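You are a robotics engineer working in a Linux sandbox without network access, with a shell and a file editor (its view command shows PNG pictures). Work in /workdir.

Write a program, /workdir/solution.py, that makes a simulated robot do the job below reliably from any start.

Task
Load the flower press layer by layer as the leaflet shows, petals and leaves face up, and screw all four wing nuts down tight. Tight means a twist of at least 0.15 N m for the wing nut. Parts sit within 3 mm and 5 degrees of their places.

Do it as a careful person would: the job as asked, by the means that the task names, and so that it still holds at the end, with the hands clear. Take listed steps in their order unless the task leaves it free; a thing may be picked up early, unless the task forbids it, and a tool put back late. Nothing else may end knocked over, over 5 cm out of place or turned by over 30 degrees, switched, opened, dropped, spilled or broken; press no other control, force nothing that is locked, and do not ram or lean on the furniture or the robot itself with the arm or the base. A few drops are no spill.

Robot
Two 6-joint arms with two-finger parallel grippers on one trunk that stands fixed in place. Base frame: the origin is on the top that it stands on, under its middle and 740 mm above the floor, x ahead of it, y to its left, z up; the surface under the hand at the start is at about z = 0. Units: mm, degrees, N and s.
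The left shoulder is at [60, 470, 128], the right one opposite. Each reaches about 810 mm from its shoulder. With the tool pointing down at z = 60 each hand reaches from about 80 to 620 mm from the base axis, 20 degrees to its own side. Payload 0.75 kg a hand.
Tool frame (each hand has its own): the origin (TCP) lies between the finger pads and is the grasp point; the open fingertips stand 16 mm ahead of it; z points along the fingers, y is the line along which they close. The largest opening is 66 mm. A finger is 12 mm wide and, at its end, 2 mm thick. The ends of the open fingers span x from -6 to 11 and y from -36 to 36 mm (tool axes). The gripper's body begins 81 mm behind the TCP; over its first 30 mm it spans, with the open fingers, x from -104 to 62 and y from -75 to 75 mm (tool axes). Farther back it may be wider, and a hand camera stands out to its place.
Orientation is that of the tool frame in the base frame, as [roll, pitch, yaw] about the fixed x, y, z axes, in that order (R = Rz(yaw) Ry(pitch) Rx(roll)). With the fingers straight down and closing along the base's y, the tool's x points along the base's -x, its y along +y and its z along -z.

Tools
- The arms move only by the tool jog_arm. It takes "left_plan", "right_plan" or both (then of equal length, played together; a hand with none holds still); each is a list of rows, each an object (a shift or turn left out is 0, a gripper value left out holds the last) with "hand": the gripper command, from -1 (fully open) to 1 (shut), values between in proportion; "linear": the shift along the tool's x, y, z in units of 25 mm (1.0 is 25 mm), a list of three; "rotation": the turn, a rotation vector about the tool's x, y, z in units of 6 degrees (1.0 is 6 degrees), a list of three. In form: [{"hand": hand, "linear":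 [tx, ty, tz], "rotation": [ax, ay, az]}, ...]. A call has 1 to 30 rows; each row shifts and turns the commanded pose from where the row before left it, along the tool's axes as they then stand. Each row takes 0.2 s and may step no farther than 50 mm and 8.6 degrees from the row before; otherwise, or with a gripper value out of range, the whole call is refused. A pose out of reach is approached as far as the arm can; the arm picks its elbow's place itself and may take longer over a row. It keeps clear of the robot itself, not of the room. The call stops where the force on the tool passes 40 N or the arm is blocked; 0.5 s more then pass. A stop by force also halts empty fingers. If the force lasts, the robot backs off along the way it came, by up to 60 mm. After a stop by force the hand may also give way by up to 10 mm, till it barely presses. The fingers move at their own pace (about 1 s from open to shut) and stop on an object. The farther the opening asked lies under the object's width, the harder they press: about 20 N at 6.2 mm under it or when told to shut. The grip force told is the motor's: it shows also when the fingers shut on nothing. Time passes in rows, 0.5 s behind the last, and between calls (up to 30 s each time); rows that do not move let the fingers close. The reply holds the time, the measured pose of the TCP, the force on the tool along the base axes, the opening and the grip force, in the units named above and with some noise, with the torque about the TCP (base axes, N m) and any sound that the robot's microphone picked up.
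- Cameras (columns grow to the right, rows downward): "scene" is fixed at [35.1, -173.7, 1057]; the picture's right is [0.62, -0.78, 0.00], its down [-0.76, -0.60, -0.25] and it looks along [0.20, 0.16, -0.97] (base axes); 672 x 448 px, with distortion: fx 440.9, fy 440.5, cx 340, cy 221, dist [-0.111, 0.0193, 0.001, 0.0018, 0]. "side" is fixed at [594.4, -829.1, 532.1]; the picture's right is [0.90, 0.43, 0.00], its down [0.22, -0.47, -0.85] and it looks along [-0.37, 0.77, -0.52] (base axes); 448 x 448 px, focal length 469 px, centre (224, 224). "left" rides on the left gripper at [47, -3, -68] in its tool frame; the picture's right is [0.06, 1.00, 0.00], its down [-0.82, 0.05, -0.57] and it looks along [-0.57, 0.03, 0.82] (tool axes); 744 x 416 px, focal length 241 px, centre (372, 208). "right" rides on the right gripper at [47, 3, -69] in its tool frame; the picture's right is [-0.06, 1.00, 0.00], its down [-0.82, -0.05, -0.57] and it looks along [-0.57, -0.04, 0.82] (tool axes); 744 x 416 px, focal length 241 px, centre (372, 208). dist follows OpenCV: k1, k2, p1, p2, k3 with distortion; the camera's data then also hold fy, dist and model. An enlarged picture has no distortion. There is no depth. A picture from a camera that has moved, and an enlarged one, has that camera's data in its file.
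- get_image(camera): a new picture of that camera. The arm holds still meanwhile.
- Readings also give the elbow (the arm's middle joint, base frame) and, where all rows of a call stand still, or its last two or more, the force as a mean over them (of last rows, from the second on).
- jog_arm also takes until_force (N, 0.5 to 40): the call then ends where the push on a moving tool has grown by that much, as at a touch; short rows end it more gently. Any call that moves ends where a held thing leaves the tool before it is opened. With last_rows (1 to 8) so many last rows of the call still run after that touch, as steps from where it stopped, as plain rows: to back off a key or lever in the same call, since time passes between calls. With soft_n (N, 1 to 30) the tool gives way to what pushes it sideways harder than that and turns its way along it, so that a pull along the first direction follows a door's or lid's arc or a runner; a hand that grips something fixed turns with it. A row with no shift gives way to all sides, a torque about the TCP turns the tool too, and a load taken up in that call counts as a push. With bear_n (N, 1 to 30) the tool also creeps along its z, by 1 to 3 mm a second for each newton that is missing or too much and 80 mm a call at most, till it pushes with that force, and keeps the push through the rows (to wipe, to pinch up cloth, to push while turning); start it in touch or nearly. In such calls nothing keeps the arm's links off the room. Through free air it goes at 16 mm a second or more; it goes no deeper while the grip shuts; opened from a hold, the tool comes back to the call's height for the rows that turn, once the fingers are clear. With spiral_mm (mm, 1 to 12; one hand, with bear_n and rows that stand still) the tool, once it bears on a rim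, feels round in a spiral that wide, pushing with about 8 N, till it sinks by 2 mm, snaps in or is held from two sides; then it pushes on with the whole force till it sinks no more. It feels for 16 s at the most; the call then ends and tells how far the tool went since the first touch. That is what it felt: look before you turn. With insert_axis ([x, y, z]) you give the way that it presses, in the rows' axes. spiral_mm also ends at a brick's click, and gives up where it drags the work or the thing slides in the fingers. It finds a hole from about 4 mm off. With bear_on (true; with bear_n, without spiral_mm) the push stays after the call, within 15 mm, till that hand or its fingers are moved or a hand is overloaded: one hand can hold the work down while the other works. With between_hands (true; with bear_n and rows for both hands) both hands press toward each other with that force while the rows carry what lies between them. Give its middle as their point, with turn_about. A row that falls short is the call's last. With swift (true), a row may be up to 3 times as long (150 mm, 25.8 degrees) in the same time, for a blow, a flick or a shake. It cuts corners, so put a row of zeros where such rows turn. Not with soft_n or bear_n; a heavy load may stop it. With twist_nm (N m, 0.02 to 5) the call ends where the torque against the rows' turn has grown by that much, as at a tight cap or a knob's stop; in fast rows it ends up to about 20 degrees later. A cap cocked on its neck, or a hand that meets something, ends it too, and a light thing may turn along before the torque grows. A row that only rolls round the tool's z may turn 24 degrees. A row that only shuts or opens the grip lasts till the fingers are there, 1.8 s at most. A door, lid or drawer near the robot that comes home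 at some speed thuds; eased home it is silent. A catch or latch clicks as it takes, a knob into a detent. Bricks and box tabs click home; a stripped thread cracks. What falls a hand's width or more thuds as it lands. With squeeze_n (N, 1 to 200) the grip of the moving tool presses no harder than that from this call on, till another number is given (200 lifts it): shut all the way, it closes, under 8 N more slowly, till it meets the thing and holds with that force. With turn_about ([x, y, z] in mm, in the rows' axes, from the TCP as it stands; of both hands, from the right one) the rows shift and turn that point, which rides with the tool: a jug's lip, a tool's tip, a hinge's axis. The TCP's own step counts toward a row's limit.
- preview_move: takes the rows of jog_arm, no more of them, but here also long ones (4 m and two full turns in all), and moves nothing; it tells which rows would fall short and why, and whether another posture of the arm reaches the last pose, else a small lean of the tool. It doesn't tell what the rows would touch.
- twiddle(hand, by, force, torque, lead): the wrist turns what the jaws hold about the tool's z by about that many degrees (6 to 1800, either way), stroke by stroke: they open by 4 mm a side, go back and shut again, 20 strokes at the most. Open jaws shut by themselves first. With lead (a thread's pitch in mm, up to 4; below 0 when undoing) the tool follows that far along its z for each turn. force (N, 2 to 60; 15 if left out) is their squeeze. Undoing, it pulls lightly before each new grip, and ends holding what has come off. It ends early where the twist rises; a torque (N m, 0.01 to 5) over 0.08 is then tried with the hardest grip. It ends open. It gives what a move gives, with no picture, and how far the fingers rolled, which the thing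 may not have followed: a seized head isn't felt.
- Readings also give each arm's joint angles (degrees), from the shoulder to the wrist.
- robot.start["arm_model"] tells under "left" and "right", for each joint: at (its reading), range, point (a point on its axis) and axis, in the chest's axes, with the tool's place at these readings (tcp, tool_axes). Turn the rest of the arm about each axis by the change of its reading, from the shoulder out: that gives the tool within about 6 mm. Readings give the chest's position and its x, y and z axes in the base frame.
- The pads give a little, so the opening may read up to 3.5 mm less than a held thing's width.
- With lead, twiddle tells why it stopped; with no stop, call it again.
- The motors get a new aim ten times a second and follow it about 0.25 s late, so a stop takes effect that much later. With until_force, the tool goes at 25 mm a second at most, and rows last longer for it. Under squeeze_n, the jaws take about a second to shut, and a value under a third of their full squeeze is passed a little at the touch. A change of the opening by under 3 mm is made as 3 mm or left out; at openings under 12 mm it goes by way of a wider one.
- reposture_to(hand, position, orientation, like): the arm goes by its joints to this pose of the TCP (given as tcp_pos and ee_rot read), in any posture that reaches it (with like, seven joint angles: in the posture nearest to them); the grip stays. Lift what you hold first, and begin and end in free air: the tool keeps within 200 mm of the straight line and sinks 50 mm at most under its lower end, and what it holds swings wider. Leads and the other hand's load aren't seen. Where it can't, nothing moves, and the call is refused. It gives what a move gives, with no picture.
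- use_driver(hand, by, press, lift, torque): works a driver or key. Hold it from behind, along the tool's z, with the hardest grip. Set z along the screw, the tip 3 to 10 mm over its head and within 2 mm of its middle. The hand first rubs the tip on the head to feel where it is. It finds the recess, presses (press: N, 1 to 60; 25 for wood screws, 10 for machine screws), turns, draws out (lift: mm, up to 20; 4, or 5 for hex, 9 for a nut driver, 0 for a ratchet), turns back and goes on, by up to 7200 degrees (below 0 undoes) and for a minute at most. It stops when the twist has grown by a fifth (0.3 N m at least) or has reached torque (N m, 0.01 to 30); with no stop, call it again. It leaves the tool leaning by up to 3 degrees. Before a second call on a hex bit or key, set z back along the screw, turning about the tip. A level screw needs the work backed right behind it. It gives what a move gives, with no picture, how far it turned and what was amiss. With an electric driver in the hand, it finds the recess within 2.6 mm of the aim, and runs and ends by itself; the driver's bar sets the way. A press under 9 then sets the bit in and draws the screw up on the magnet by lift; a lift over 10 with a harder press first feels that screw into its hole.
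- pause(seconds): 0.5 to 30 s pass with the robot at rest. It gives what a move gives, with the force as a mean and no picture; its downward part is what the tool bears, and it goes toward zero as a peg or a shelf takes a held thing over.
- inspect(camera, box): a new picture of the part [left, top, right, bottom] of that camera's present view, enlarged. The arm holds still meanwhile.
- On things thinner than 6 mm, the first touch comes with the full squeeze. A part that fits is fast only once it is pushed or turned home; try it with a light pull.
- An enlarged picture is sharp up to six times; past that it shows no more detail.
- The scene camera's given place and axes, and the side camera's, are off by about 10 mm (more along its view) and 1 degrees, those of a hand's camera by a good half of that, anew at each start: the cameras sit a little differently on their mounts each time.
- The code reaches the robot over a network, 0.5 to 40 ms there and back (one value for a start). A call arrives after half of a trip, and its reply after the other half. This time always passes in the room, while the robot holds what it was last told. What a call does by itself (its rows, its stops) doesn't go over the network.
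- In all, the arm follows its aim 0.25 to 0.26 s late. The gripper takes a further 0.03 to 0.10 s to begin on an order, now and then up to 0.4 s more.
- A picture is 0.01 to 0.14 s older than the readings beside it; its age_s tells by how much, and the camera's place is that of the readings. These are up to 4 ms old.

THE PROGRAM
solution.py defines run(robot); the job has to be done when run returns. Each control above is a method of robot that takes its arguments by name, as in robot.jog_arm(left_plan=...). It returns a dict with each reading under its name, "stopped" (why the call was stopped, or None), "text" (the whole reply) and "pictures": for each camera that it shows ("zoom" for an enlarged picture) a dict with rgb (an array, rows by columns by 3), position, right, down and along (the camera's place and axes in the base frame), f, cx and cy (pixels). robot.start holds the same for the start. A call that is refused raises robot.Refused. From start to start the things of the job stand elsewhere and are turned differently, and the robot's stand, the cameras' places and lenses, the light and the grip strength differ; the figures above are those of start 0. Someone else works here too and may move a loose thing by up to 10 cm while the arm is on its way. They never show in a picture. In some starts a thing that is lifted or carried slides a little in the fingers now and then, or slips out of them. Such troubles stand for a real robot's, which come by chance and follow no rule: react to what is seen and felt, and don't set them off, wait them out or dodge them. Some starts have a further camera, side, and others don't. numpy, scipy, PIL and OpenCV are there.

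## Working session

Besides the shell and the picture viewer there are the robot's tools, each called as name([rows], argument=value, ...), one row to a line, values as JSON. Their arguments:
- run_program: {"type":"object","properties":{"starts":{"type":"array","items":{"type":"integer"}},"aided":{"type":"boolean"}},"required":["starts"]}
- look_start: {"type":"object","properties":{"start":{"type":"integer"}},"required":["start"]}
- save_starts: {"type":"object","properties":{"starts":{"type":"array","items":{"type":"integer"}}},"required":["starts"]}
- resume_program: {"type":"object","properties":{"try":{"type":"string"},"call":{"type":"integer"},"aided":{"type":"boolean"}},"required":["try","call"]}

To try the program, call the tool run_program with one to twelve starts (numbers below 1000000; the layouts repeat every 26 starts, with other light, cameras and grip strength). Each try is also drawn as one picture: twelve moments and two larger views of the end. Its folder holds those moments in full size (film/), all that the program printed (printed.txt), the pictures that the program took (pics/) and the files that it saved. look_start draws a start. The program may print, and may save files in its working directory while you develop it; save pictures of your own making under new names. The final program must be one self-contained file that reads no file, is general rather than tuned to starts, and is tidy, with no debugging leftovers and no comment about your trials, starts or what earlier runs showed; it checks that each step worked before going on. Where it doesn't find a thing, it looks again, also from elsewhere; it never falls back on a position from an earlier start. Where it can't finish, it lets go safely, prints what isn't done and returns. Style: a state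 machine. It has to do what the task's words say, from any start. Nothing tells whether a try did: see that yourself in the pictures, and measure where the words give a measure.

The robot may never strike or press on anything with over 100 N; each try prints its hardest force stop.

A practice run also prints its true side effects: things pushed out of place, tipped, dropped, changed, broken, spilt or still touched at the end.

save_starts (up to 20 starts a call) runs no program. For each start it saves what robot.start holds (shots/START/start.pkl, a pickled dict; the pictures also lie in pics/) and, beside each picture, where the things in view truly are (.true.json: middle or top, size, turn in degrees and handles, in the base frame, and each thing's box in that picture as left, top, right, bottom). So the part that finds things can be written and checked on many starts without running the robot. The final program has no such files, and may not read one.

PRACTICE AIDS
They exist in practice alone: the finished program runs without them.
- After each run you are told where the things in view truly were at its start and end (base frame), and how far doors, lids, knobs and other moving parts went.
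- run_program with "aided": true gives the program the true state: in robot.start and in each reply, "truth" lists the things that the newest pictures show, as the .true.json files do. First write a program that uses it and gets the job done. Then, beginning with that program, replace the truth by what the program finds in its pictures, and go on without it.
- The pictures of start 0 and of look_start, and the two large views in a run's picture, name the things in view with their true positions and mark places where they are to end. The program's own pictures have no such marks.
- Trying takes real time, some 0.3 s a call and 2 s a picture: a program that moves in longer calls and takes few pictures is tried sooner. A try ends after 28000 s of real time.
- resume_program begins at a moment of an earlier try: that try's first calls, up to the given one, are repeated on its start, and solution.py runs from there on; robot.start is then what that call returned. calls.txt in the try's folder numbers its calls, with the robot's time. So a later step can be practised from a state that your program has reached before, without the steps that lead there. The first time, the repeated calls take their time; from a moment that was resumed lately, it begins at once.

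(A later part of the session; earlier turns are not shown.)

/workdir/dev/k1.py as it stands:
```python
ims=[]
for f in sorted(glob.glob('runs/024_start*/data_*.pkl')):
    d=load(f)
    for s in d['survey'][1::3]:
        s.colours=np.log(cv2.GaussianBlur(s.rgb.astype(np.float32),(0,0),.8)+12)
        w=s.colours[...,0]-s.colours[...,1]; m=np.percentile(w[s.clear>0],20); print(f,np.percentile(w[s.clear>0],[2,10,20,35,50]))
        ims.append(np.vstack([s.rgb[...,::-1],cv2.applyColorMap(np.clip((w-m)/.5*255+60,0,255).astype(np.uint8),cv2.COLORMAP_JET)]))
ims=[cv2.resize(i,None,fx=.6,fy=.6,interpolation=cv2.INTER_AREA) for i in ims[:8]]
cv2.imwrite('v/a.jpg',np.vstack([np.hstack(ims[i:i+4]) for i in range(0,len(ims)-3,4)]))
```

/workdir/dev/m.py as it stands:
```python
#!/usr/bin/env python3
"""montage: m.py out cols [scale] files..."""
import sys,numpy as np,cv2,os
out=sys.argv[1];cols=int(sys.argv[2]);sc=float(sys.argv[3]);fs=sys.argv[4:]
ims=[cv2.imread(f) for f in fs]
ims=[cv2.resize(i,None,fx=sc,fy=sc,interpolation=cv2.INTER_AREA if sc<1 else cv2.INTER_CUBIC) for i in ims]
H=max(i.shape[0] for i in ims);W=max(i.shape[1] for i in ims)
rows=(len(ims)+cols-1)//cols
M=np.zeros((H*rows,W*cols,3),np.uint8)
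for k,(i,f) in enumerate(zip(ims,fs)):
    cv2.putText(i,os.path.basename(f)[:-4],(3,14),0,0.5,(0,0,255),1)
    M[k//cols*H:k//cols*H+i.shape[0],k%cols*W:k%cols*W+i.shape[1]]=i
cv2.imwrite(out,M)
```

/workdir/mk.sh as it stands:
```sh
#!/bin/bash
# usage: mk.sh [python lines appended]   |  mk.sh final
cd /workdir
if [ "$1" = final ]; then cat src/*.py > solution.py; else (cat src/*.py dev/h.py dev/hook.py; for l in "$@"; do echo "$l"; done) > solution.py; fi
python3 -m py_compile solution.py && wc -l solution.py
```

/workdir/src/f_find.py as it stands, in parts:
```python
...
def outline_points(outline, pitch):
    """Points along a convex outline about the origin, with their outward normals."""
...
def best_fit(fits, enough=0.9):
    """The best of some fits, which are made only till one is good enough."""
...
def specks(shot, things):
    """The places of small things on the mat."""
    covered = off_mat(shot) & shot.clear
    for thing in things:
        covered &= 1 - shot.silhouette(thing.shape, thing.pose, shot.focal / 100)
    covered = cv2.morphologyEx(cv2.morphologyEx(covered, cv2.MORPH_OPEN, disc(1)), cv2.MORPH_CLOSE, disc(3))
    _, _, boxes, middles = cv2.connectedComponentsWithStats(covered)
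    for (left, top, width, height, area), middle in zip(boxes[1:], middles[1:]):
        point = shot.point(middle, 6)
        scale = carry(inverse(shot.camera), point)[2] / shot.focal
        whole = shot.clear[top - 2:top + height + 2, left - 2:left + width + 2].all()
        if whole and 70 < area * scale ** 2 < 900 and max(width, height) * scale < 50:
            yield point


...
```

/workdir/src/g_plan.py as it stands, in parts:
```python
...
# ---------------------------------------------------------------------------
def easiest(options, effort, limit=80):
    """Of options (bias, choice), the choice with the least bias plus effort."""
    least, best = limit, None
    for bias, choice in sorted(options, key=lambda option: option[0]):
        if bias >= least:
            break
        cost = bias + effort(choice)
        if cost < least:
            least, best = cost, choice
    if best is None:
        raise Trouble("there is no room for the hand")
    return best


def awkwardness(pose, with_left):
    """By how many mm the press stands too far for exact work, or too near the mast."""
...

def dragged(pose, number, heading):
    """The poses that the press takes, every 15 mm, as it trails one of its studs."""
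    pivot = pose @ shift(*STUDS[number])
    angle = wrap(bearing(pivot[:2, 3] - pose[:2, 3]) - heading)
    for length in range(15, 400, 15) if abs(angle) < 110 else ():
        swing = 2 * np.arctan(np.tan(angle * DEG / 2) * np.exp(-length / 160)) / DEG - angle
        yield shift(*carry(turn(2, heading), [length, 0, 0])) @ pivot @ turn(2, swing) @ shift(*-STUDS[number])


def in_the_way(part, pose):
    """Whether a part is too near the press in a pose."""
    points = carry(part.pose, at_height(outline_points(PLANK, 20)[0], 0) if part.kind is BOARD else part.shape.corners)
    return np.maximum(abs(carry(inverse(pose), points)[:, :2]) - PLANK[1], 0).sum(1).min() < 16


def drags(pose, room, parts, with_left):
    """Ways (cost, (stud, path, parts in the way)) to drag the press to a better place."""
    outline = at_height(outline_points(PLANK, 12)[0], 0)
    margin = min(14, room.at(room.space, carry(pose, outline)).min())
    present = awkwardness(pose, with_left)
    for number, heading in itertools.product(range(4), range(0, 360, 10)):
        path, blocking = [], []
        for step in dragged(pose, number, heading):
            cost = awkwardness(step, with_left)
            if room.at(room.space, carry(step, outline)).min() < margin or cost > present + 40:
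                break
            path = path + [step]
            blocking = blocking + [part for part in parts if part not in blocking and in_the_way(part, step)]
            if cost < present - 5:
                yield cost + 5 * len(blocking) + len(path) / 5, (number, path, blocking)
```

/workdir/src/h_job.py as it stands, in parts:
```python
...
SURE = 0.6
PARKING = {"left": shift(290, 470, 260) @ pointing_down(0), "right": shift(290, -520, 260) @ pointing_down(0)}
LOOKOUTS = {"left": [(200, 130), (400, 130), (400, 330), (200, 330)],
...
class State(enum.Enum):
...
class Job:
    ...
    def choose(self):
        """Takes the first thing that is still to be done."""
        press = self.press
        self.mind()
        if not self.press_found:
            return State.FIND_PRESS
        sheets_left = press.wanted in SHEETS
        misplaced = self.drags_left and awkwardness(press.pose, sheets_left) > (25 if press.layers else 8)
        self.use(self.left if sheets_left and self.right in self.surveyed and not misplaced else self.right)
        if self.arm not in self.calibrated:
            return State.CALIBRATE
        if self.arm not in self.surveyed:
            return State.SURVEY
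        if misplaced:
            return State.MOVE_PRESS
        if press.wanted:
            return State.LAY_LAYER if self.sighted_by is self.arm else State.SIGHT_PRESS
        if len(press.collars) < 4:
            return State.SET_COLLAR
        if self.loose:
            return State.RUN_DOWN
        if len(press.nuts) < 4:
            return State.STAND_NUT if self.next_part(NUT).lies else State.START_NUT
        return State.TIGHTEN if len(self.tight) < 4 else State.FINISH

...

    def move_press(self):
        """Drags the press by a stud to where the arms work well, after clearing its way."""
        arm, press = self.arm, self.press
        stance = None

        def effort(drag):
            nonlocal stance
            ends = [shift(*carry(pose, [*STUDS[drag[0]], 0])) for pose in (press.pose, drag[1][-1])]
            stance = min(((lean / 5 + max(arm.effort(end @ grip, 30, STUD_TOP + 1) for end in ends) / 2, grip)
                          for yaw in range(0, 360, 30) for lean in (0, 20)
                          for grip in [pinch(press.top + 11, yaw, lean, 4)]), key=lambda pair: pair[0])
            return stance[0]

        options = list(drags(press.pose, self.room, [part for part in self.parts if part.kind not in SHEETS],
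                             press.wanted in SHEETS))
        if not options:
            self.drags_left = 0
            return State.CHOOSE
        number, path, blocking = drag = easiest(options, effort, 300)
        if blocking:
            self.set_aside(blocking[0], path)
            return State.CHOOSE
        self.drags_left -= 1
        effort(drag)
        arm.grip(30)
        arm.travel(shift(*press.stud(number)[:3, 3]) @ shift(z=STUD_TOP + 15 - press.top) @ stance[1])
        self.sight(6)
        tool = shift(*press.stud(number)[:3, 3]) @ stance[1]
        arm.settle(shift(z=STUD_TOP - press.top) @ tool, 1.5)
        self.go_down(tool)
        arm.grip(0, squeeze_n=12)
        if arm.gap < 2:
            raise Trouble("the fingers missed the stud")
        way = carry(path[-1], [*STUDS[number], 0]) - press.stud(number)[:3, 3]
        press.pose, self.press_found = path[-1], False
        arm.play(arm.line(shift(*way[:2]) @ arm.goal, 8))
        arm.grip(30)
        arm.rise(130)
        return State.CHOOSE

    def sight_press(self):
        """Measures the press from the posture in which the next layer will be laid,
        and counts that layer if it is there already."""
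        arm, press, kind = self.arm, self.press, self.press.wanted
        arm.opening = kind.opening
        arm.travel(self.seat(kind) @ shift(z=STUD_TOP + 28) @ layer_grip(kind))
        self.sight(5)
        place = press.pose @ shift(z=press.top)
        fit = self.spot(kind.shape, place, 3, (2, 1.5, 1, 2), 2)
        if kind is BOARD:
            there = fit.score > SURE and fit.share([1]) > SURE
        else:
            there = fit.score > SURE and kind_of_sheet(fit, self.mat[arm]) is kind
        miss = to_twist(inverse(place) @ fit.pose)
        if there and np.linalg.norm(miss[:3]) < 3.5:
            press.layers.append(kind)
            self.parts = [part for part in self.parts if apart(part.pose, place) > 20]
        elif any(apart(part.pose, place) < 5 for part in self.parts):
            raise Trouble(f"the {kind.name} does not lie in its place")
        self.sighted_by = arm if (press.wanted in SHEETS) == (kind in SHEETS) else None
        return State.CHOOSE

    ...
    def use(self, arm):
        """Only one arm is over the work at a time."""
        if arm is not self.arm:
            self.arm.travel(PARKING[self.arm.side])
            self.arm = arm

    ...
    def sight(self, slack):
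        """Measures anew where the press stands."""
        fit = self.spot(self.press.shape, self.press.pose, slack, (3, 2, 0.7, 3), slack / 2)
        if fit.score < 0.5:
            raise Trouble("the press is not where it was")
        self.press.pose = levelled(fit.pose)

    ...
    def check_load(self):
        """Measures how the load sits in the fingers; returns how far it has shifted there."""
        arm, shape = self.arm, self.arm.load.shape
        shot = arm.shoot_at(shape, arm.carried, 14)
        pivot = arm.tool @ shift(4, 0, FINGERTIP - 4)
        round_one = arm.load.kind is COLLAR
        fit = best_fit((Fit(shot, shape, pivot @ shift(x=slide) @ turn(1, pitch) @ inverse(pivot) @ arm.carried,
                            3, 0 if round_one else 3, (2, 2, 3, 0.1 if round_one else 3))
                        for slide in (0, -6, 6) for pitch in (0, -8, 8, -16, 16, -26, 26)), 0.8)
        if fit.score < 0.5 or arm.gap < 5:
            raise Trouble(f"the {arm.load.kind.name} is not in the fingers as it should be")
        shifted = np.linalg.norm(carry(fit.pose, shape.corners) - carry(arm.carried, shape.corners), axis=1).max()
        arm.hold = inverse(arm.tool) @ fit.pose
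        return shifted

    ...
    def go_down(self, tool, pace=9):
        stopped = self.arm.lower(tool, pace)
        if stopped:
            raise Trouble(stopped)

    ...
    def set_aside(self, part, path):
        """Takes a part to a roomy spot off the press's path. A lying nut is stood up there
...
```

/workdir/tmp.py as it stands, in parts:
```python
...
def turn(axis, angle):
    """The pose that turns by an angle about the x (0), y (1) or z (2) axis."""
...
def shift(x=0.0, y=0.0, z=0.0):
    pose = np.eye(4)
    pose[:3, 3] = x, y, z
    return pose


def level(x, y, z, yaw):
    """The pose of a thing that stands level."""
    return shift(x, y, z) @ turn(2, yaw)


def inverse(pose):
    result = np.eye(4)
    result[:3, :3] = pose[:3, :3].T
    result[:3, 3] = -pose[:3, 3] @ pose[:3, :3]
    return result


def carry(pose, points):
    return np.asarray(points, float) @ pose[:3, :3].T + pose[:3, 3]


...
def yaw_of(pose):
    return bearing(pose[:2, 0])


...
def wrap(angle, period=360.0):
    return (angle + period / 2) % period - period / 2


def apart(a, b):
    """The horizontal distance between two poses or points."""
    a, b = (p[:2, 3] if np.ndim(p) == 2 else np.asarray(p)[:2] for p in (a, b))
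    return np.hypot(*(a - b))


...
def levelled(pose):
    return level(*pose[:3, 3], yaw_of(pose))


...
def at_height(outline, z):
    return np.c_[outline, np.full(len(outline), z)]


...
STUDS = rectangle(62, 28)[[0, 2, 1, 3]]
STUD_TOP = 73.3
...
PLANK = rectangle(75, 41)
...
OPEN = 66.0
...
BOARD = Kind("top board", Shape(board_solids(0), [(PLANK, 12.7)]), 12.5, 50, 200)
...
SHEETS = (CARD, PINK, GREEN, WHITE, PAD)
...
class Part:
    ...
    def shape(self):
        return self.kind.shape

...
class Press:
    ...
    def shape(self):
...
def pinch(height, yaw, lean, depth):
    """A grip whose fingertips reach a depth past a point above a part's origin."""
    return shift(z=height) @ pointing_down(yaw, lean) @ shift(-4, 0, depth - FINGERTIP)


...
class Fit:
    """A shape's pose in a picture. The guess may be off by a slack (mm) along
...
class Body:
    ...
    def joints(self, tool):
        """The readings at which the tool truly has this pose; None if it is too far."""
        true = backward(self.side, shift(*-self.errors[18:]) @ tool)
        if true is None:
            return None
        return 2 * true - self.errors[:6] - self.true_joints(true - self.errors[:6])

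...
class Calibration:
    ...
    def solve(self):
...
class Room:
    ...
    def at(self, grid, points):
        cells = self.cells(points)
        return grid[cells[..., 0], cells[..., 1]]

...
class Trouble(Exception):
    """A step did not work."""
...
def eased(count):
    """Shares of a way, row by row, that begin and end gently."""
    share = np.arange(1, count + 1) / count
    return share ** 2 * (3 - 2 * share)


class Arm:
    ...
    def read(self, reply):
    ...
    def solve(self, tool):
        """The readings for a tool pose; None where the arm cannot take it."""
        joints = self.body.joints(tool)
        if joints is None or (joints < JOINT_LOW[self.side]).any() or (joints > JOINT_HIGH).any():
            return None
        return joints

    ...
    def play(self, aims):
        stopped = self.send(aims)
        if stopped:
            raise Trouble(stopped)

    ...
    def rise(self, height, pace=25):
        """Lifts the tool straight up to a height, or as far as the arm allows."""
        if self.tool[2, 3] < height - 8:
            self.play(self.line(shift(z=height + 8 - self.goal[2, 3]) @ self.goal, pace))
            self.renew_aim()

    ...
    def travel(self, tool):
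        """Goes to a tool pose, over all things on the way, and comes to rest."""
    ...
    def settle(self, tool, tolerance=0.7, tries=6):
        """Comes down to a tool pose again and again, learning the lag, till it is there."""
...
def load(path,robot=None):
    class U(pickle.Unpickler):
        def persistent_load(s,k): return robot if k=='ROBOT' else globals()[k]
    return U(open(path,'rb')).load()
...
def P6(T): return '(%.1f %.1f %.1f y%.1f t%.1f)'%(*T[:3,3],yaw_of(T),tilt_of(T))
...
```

View /workdir/runs/035_start5/film.png

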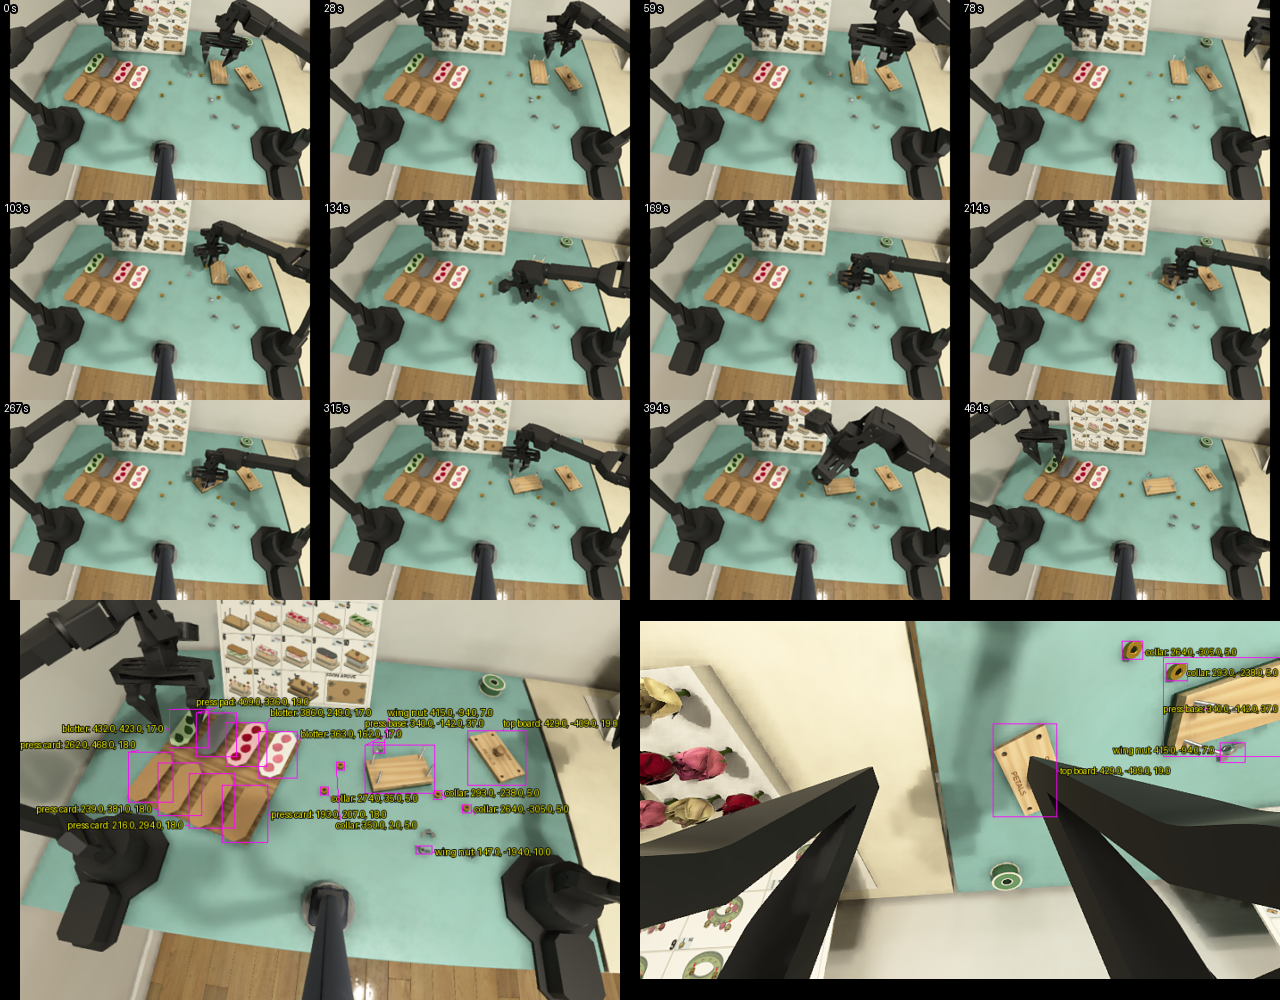

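```bash
cd /workdir; grep -ln -i 'drag\|stud' dev/e*.py dev/x.py dev/base0.py dev/bot1.py dev/k1.py dev/c1.py t?.py; for f in e2 e3; do echo "## $f"; cut -c1-260 dev/$f.py; done; grep 'MOVE_PRESS\|SURVEY' runs/035_start5/trace.txt | cut -c1-100; grep -A1 'squeeze_n.: 12' runs/035_start5/log.txt | cut -c1-170 | tail -14
```

```text
dev/e4.py
dev/c1.py
t2.py
## e2
def run(robot):
    np.set_printoptions(precision=2,suppress=True,linewidth=200)
    R=Arm(robot,'right'); L=Arm(robot,'left'); rng=np.random.default_rng(1); log=[]
    L.go([300,380,280],down(-20))
    def rec(tag,A): log.append((tag,A.h,A.aim.copy(),A.q.copy(),A.F.copy(),A.M.copy()))
    for A,pts in ((R,[(250,-60),(230,-300),(420,-100),(330,-430)]),(L,[(230,20),(350,200),(200,250)])):
      for p in pts:
        A.go([*p,170],down(rng.uniform(-30,30))); q0=A.aim.copy()
        for name,prof in (('ease',(1,1,1,.6,.3,.1,0,0)),('snap',(1,1,0,0,0)),('dith',(.7,.7,-.5,-.5,.38,.38,-.28,-.28,.2,.2,-.12,-.12,0,0))):
          for sg in (1,-1):
            for i in range(3):
                qc=q0+rng.uniform(-.5,.5,6); A.send([qc+sg*np.array([1,-2.5,-1.5,1.5,1.5,1.5])*u for u in prof]); rec((name,sg,p),A)
        for i in range(5):
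            qc=A.aim+np.r_[0,0,0,rng.uniform(-.3,.3,3)]; A.send([qc+np.array([0,0,0,1.5,1.5,1.5])*u for u in (1,1,.6,.3,.1,0,0)]); rec(('wrist',1,p),A)
        A.send([q0+np.array([1,-2.5,-1.5,1.5,1.5,1.5])*u for u in (1,1,1,.6,.3,.1,0,0)]); rec(('sh',0,p),A)
        for i in range(5):
            qc=A.aim.copy(); A.send([qc+np.array([0,.5,0,0,0,0])*u for u in (.5,1,1)]); rec(('sh',1,p),A)
      A.go([300,380 if A is L else -380,280],down(0))
    pickle.dump(log,open('log.pkl','wb'))
## e3
def run(robot):
    np.set_printoptions(precision=1,suppress=True,linewidth=250)
    R=Arm(robot,'right'); L=Arm(robot,'left'); rng=np.random.default_rng(1); log=[]
    L.go([300,380,280],down(-20))
    UP=np.array([.6,1,1,.65,.35,.15,.04,0,0]); DI={'none':0*UP,'dith':np.array([.8,.8,-.5,-.5,.3,-.1,0,0,0]),'early':np.array([.8,.8,0,0,0,0,0,0,0])}
    for A,pts in ((R,[(250,-60),(230,-300),(420,-100)]),(L,[(230,20),(350,200),(240,-50)])):
      for p in pts:
       for mode in DI:
        A.go([*(p+rng.uniform(-30,30,2)),170],down(rng.uniform(-30,30))); T=A.goal(); T[2,3]=150
        q=A.solve(T); Tr=fk(A.h,q+A.lag)
        r=A.read(robot.reposture_to(hand=A.h,position=[float(x) for x in fk(A.h,q)[:3,3]],orientation=[float(x) for x in Rot.from_matrix(fk(A.h,q)[:3,:3]).as_euler('xyz',degrees=True)])); A.aim=q
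        Rr=rz(q[0]*SG[A.h][0]); d=np.zeros(3); E=[]; Lg=[]
        at=lambda d: ik(A.h,T_(Tr[:3,:3],Tr[:3,3]+d),q)
        for i in range(6):
            A.send([at(d+[0,0,22*u])+w*np.array([1,0,0,1.5,0,0]) for u,w in zip(UP,DI[mode])]); e=fk(A.h,A.q)[:3,3]-Tr[:3,3]; E.append(e@Rr); Lg.append(A.q-A.aim); d=d-e*(1,.7,.5,.4,.4,0)[i]
        for k in (8,16,24):
            A.send([at(d-[0,0,k-8+8*u]) for u in (.4,.75,.93,1,1)]); E.append((fk(A.h,A.q)[:3,3]-Tr[:3,3]+[0,0,k])@Rr)
        log.append((mode,np.array(E),q,np.array(Lg)))
        print(A.h,p,mode,'rad',np.array(E)[:,0],'tan',np.array(E)[:,1],'z',np.array(E)[:,2],'lag',np.mean(Lg,0))
      A.go([300,380 if A is L else -380,280],down(0))
    for m in DI:
        E=np.array([l[1] for l in log if l[0]==m]); print(m,'rms',np.sqrt((E**2).mean(0)).T)
    pickle.dump(log,open('log.pkl','wb'))
[27 54s] == SURVEY right L0 C0 N0 (430.3 -230.5 0.0 y4.5 t0.0)
[53 86s] == MOVE_PRESS right L0 C0 N0 (430.3 -230.5 0.0 y4.5 t0.0)
[70 114s] == MOVE_PRESS right L0 C0 N0 (430.3 -230.5 0.0 y4.5 t0.0)
[88 147s] == MOVE_PRESS right L0 C0 N0 (430.3 -230.5 0.0 y4.5 t0.0)
[103 176s] == SURVEY right L0 C0 N0 (397.0 -200.9 0.0 y-29.0 t0.0)
[128 202s] == MOVE_PRESS right L0 C0 N0 (397.0 -200.9 0.0 y-29.0 t0.0)
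[141 227s] == SURVEY right L0 C0 N0 (369.6 -180.9 0.0 y-52.1 t0.0)
[166 253s] == MOVE_PRESS right L0 C0 N0 (369.6 -180.9 0.0 y-52.1 t0.0)
[180 278s] == SURVEY right L0 C0 N0 (343.9 -162.7 0.0 y-70.6 t0.0)
[206 308s] == MOVE_PRESS right L0 C0 N0 (343.9 -162.7 0.0 y-70.6 t0.0)
[220 335s] == SURVEY right L0 C0 N0 (339.3 -142.7 0.0 y-65.9 t0.0)
[245 361s] == MOVE_PRESS right L0 C0 N0 (339.3 -142.7 0.0 y-65.9 t0.0)
[259 386s] == SURVEY right L0 C0 N0 (325.7 -130.1 0.0 y-73.6 t0.0)
[304 452s] == SURVEY left L0 C0 N0 (337.3 -140.8 0.0 y-75.7 t0.0)
96 jog_arm 164.3 right 1 {'squeeze_n': 12} [386.9, -271.5, 43.4] [33.4, 13.2, 0.0, 109.9, -4.9, 55.8, 32.8] [1.1, 0.0, 3.5] [0.06, 0.08, -0.08] 5.3 13.2 head pan, tilt: [
97 jog_arm 168.7 right 30 {} [309.5, -179.2, 41.4] [51.5, 13.7, 0.0, 109.5, -5.0, 56.1, 50.8] [0.1, -0.5, -0.6] [0.09, -0.12, 0.02] 0.0 20.4 head pan, tilt: [5.5, 61.5] s
--
134 jog_arm 216.8 right 1 {'squeeze_n': 12} [346.7, -200.4, 41.8] [45.3, 15.1, 0.0, 107.4, -4.8, 56.3, 44.8] [0.0, 1.9, 5.6] [-0.17, 0.15, 0.05] 5.3 13.6 head pan, tilt: 
135 jog_arm 220.4 right 29 {} [293.7, -139.3, 39.7] [56.8, 17.6, 0.0, 103.9, -4.8, 58.1, 56.1] [1.2, 1.0, -0.4] [-0.04, -0.02, 0.04] 0.0 20.6 head pan, tilt: [5.5, 61.5] 
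--
172 jog_arm 266.8 right 1 {'squeeze_n': 12} [327.0, -153.5, 42.8] [51.9, 18.2, 0.0, 102.3, -4.9, 58.2, 51.4] [-1.8, -2.5, 1.4] [0.25, -0.14, 0.01] 5.3 13.6 head pan, tilt
173 jog_arm 270.0 right 21 {} [278.4, -96.7, 41.9] [61.6, 21.7, 0.0, 96.9, -4.8, 60.7, 60.8] [-0.9, 0.2, 0.2] [-0.11, -0.03, 0.0] 0.0 20.7 head pan, tilt: [5.5, 61.5] sto
--
213 jog_arm 324.9 right 1 {'squeeze_n': 12} [368.7, -99.1, 44.3] [52.0, 29.6, 0.0, 83.1, -4.8, 65.7, 51.5] [1.6, 2.3, 5.5] [-0.17, 0.22, -0.06] 5.3 12.9 head pan, tilt: [
214 jog_arm 328.0 right 21 {} [309.2, -51.3, 41.3] [61.2, 31.1, 0.0, 81.2, -5.1, 66.8, 60.7] [2.2, 4.1, 1.0] [-0.2, 0.07, 0.02] 0.0 20.3 head pan, tilt: [5.5, 61.5] stopp
--
251 jog_arm 375.5 right 1 {'squeeze_n': 12} [305.2, -99.9, 39.7] [58.3, 23.6, 0.0, 94.2, -4.7, 61.2, 57.8] [-2.5, -1.8, 2.1] [0.14, -0.02, 0.02] 5.3 13.6 head pan, tilt: 
252 jog_arm 378.5 right 16 {} [255.3, -57.1, 39.6] [66.5, 25.9, 0.0, 90.4, -4.7, 62.9, 66.1] [-1.4, -2.4, -0.4] [0.12, -0.12, 0.04] 0.0 20.4 head pan, tilt: [5.5, 61.5] s
```

```bash
cd /workdir; cut -c1-300 dev/e4.py; grep -l -i 'drag' runs/0*/printed.txt | head
```

```text
def find(r,name,near):
    c=[t for t in r['truth'] if t['name']==name]; t=min(c,key=lambda t:np.hypot(t['centre'][0]-near[0],t['centre'][1]-near[1])); return np.array(t['centre'],float),t['yaw']
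def run(robot):
    L=Arm(robot,'left'); R=Arm(robot,'right')
    L.go([300,380,250],down(-20))
    print('=== touch'); R.to([330,-200,30],down(30)); R.by([0,0,-25],step=3,until_force=4); R.say('touch'); R.send([R.aim]*3); R.say('rest'); R.by([0,0,40]); R.say('up')
    print('=== drag')
    c=np.array([299,-99,0])+rz(-4)@[-62,0,0]
    R.to([c[0],c[1],96],down(-4)); R.dz(55,step=10,rest=1); R.say('down'); R.gap(0,1,squeeze_n=200); R.say('shut')
    c=np.array([270,-50,0])+rz(8)@[-62,0,0]
    R.go([c[0],c[1],57],down(8),step=6,rest=2); R.say('dragged'); pic(robot,'scene',None,('press base',)); R.gap(66,1); R.say('open'); R.by([0,0,100]); R.go([300,-330,220],down(0))
    B,by=find(pic(robot,'scene',None,('press base',)),'press base',(270,-50))
    N=('press card','blotter','press pad'); top=22
    for (x,y,yaw),th in zip([(181,56,9),(338,177,9),(165,144,11),(305,354,12),(148,233,12),(354,88,12),(132,321,9),(321,265,11)],[3,2,3,2,3,2,3,5]):
        print('=== sheet',x,y)
        L.to([x,y,42],down(yaw),130); L.dz(29,step=6,rest=1); L.say('down'); L.gap(0,1,squeeze_n=5); L.say('shut'); hz=L.pose()[2,3]-16
        L.by([0,0,100],step=20); L.to([B[0],B[1],73+hz+6],down(by),130,25); pic(robot,'left',None,N,B)
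        L.dz(top+hz+2,step=8,rest=1); L.say('lowered'); L.gap(66,1); L.dz(135); top+=th; pic(robot,'left',None,N+('press base',),B)
    L.travel([300,380,250],down(-20))
    print('=== top')
    R.to([465,-259,62],down(-82+90),160); R.dz(33,step=8,rest=1); R.say('down'); R.gap(0,1,squeeze_n=200); R.say('shut'); hz=R.pose()[2,3]
    R.by([0,0,110],step=15); R.to([B[0],B[1],73+hz+6],down(by+90),150,25); pic(robot,'right',None,('top board','press base'))
    R.dz(45+hz,step=6,rest=1,until_force=10); R.say('lowered'); R.gap(66,1); R.dz(170); pic(robot,'right',None,('top board','press base'))
    S=[B*[1,1,0]+rz(by)@[a,b,0] for a,b in ((62,28),(-62,28),(62,-28),(-62,-28))]
    for (x,y),s in zip([(464,-47),(186,-185),(292,-318),(274,-276)],S):
        print('=== collar',x,y)
        R.gap(40,1); R.to([x,y,33],down(45),150); R.dz(18,step=6,rest=1); R.say('down'); R.gap(0,1,squeeze_n=10); R.say('shut'); hz=R.pose()[2,3]
        R.by([0,0,110],step=20); R.to([s[0],s[1],73+hz+5],down(45),140,25); pic(robot,'right',None,('collar','press base'),s)
        R.dz(57+hz+1,step=6,rest=1); R.say('lowered'); R.gap(36,1); R.dz(150); pic(robot,'right',None,('collar',),s)
    R.go([280,-300,220],down(0)); side(robot,[B[0],B[1],50],100); pic(robot,'right',None,('wing nut',))
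runs/014_start0/printed.txt
```

```bash
cd /workdir; ls runs/035_start5/ov | sed -n '1,45p' | tr '\n' ' '; cd runs/035_start5/ov; python3 /workdir/dev/m.py /workdir/v/a.jpg 3 0.6 0062_collar.jpg 0066_collar.jpg 0035_collar.jpg 0030_wing_nut.jpg 0080_wing_nut.jpg 0010_top_board.jpg; grep -A40 'SURVEY left' ../../035_start9/trace.txt | cut -c1-420
```

```text
0005_fingers.jpg 0010_press.jpg 0010_top_board.jpg 0012_press.jpg 0014_press.jpg 0019_press.jpg 0021_press.jpg 0023_press.jpg 0025_press.jpg 0027_press.jpg 0029_top_board.jpg 0030_collar.jpg 0030_wing_nut.jpg 0031_collar.jpg 0031_wing_nut.jpg 0032_collar.jpg 0032_wing_nut.jpg 0033_collar.jpg 0033_wing_nut.jpg 0034_collar.jpg 0034_wing_nut.jpg 0035_collar.jpg 0035_wing_nut.jpg 0036_collar.jpg 0036_wing_nut.jpg 0037_collar.jpg 0037_wing_nut.jpg 0038_collar.jpg 0038_wing_nut.jpg 0040_top_board.jpg 0042_top_board.jpg 0044_top_board.jpg 0051_collar.jpg 0051_wing_nut.jpg 0055_collar.jpg 0058_collar.jpg 0062_collar.jpg 0066_collar.jpg 0072_wing_nut.jpg 0076_wing_nut.jpg 0080_wing_nut.jpg 0084_wing_nut.jpg 0092_press.jpg 0103_press.jpg 0103_top_board.jpg [124 220s] == SURVEY left L0 C0 N0 (255.9 -71.2 0.0 y90.8 t0.0)
    [126] find_sheets card s=0.99 n=276 (218.6 191.7 16.2 y8.8 t0.1) [ 0.46 -0.33  0.  ]
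    [128] find_sheets card s=0.94 n=277 (392.4 219.9 16.3 y7.3 t0.3) [0.51 0.07 0.6 ]
    [130] find_sheets card s=0.99 n=303 (390.7 220.9 16.4 y7.4 t0.6) [0.51 0.08 0.6 ]
    [132] find_sheets card s=0.99 n=297 (189.8 369.5 17.3 y7.3 t0.1) [ 0.5  -0.31  0.  ]
[132 234s] parts card(232.3 102.8 17.2 y7.4 t0.0) white blotter(405.3 131.2 17.9 y10.3 t0.0) pad(568.0 57.7 16.0 y93.0 t0.0) pink blotter(390.7 220.9 16.4 y7.4 t0.0) card(203.7 280.8 17.7 y10.4 t0.0) card(189.8 369.5 17.3 y7.3 t0.0) card(217.6 191.9 17.0 y9.0 t0.0)
[132 234s] == SIGHT_PRESS left L0 C0 N0 (255.9 -71.2 0.0 y90.8 t0.0)
```

View /workdir/v/a.jpg

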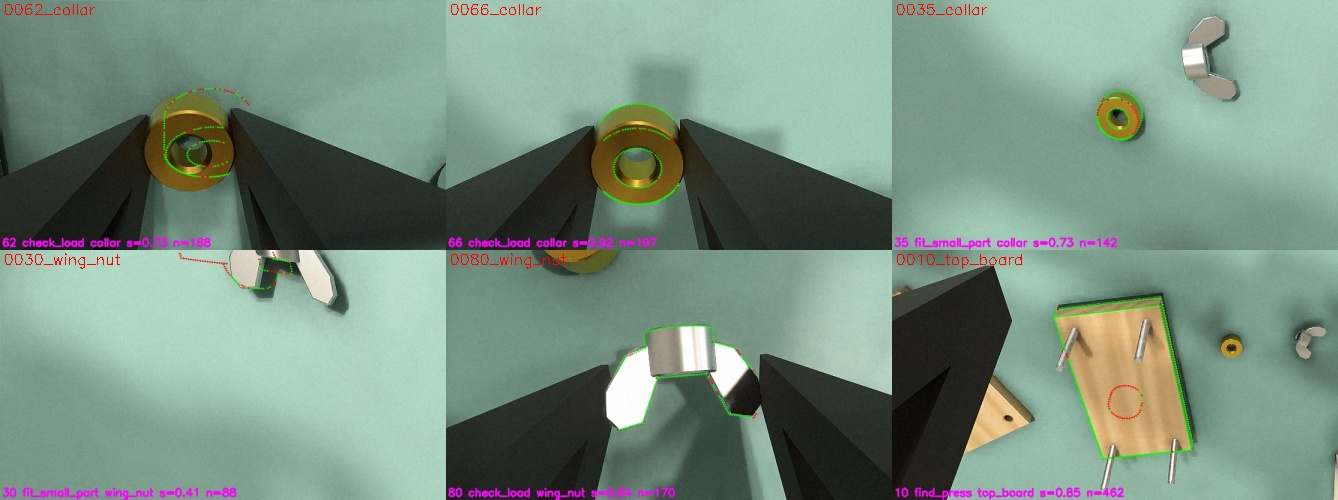

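```bash
cd /workdir; python3 - <<'EOF'
p='src/g_plan.py'; s=open(p).read()
a=s.index('def dragged('); b=s.index('def in_the_way'); c=s.index('def drags(')
s=s[:a]+'''def stations(pose, with_left):
    """Options (bias, pose) for a better place for the press."""
    present = awkwardness(pose, with_left)
    for x, y, swing in itertools.product(range(180, 361, 15), range(-200, 21, 15), range(-90, 91, 15)):
        station = level(x, y, 0, yaw_of(pose) + swing)
        cost = awkwardness(station, with_left)
        if cost < present - 5:
            yield cost + apart(station, pose) / 60 + abs(swing) / 30, station


def slide(first, last):
    """The poses on a straight way from one level pose to another."""
    way, swing = last[:2, 3] - first[:2, 3], wrap(yaw_of(last) - yaw_of(first))
    shares = np.r_[0, eased(4 + int((np.linalg.norm(way) + abs(swing)) / 7))]
    return [shift(*way * share) @ first @ turn(2, swing * share) for share in shares]


def in_the_way(part, path):
    """Whether a part is too near the press somewhere on a path."""
    points = carry(part.pose, PLANK_EDGE if part.kind is BOARD else part.shape.corners)
    return any(np.maximum(abs(carry(inverse(pose), points)[:, :2]) - PLANK[1], 0).sum(1).min() < 16 for pose in path)


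def drag_effort(arm, path, grip):
    """How hard it is for an arm to keep a grip on the press along a path."""
    tools = [pose @ grip for pose in path[::len(path) // 4] + path[-1:]]
    effort = max(arm.effort(tool, floor=STUD_TOP + 1) for tool in tools)
    if effort < np.inf and abs(np.diff([arm.solve(tool)[5] for tool in tools])).max() > 120:
        return np.inf
    return effort


def plan_drag(press, arms, parts, with_left):
    """The best way to drag the press to a better place: its path, the parts in
    the way, the arm and its grip on two studs. None if there is no way."""
    room, plans = arms[0].room, {}
    margin = min(14, room.at(room.space, carry(press.pose, PLANK_EDGE)).min() - 1)
    grips = [(abs(lean) / 10, (arm, shift(x) @ pinch(press.top + 11, yaw, lean, 4)))
             for arm in arms for x in STUDS[:2, 0] for yaw in (0, 180) for lean in (0, 20, -15)]
    grips = [(bias, (arm, grip)) for bias, (arm, grip) in grips if arm.effort(press.pose @ grip, floor=STUD_TOP + 1) < 45]

    def effort(station):
        path = slide(press.pose, station)
        if not grips or min(room.at(room.space, carry(pose, PLANK_EDGE)).min() for pose in path) < margin:
            return np.inf
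        blocking = [part for part in parts if in_the_way(part, path[len(path) // 5::2] + path[-1:])]
        cost, (arm, grip) = min(((bias + drag_effort(arm, path, grip) / 2, (arm, grip)) for bias, (arm, grip) in grips),
                                key=lambda pair: pair[0])
        plans[id(station)] = path, blocking, arm, grip
        return cost + 4 * len(blocking)

    try:
        return plans[id(easiest(stations(press.pose, with_left), effort, 300))]
    except Trouble:
        return None
'''
s=s.replace('''def easiest(''','''PLANK_EDGE = at_height(np.vstack([PLANK, outline_points(PLANK, 12)[0]]), 0)


def easiest(''')
open(p,'w').write(s)

p='src/h_job.py'; s=open(p).read()
a=s.index('    def move_press('); b=s.index('    def sight_press(')
s=s[:a]+'''    def move_press(self):
        """Drags the press by two studs to where the arms work well, after clearing its way."""
        press = self.press
        plan = plan_drag(press, [arm for arm in (self.right, self.left) if arm in self.calibrated],
                         [part for part in self.parts if part.kind not in SHEETS], press.wanted in SHEETS)
        if plan is None:
            self.drags_left = 0
            return State.CHOOSE
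        path, blocking, arm, grip = plan
        if blocking:
            self.use(self.right)
            self.set_aside(blocking[0], path)
            return State.CHOOSE
        self.use(arm)
        self.drags_left -= 1
        hover = shift(z=STUD_TOP - press.top + 2)
        arm.opening = OPEN
        arm.travel(shift(z=20) @ hover @ press.pose @ grip)
        for slack in (8, 2, 2):
            self.sight(slack)
            if slack > 2 or apart(arm.tool, press.pose @ grip) > 1:
                arm.settle(hover @ press.pose @ grip, 0.7)
        self.go_down(press.pose @ grip)
        arm.grip(0, squeeze_n=200)
        if arm.gap < 55:
            raise Trouble("the fingers missed the studs")
        held = inverse(press.pose) @ arm.goal
        aims = [arm.body.joints(shift(z=press.pose[2, 3] - pose[2, 3]) @ pose @ held) - arm.lag
                for pose in slide(press.pose, path[-1])]
        self.press_found = False
        try:
            arm.play(aims)
        finally:
            press.pose = levelled(arm.tool @ inverse(grip))
        arm.play([arm.joints - arm.lag])
        arm.grip(OPEN)
        arm.rise(130)
        return State.CHOOSE

'''+s[b:]
s=s.replace('''        misplaced = self.drags_left and awkwardness(press.pose, sheets_left) > (25 if press.layers else 8)
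        self.use(self.left if sheets_left and self.right in self.surveyed and not misplaced else self.right)
        if self.arm not in self.calibrated:
            return State.CALIBRATE
        if self.arm not in self.surveyed:
            return State.SURVEY
        if misplaced:
            return State.MOVE_PRESS
''','''        misplaced = self.drags_left and not press.collars and awkwardness(press.pose, sheets_left) > (
            25 if press.layers else 8)
        with_left = sheets_left and (press.pose[1, 3] > 0 or not misplaced)
        for arm in [self.right] + [self.left] * bool(with_left):
            if arm not in self.surveyed:
                self.use(arm)
                return State.SURVEY if arm in self.calibrated else State.CALIBRATE
        if misplaced:
            return State.MOVE_PRESS
        self.use(self.left if sheets_left else self.right)
''')
s=s.replace('shift(290, 470, 260)','shift(335, 470, 260)')
s=s.replace('''        fit = best_fit((Fit(shot, shape, pivot @ shift(x=slide) @ turn(1, pitch) @ inverse(pivot) @ arm.carried,
                            3, 0 if round_one else 3, (2, 2, 3, 0.1 if round_one else 3))
                        for slide in (0, -6, 6) for pitch in (0, -8, 8, -16, 16, -26, 26)), 0.8)
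''','''        fits = (Fit(shot, shape, pivot @ shift(x=slide) @ turn(1, pitch) @ inverse(pivot) @ arm.carried,
                    3, 0 if round_one else 3, (2, 2, 3, 0.1 if round_one else 3))
                for slide in (0, -6, 6) for pitch in (0, -8, 8, -16, 16, -26, 26))
        fit = next(fits)
        if fit.score < 0.8:
            fit = max(fit, best_fit(fits), key=lambda other: other.score + 0.15 * (other is fit))
''')
open(p,'w').write(s)
p='src/f_find.py'; s=open(p).read()
s=s.replace("whole = shot.clear[top - 2:top + height + 2, left - 2:left + width + 2].all()","whole = shot.clear[max(0, top - 8):top + height + 8, max(0, left - 8):left + width + 8].all()")
open(p,'w').write(s)
EOF
./mk.sh 'STOP_AT=lambda j: j.state is State.SIGHT_PRESS'
cat > dev/s2.py <<'EOF'
import time
job=load('runs/035_start5/st/0053_MOVE_PRESS.pkl'); t=time.time()
plan=plan_drag(job.press,[job.right],job.parts,True); print(time.time()-t)
path,blocking,arm,grip=plan; print(P6(path[0]),P6(path[-1]),len(path),[P6(p.pose) for p in blocking],arm.solve(path[0]@grip),arm.solve(path[-1]@grip),awkwardness(path[-1],True))
EOF
cat solution.py dev/s2.py > tmp.py; python3 tmp.py
```

```text
1977 solution.py
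3.6148605346679688
(430.3 -230.5 0.0 y4.5 t0.0) (255.0 -65.0 0.0 y-40.5 t0.0) 45 ['(259.9 -195.7 6.9 y-177.3 t91.4)', '(402.7 -144.1 -0.2 y0.0 t0.0)'] [29.29 34.23 75.23 -4.82 69.17 24.37] [55.9  22.98 94.43 -4.82 61.22 95.98] 0
```

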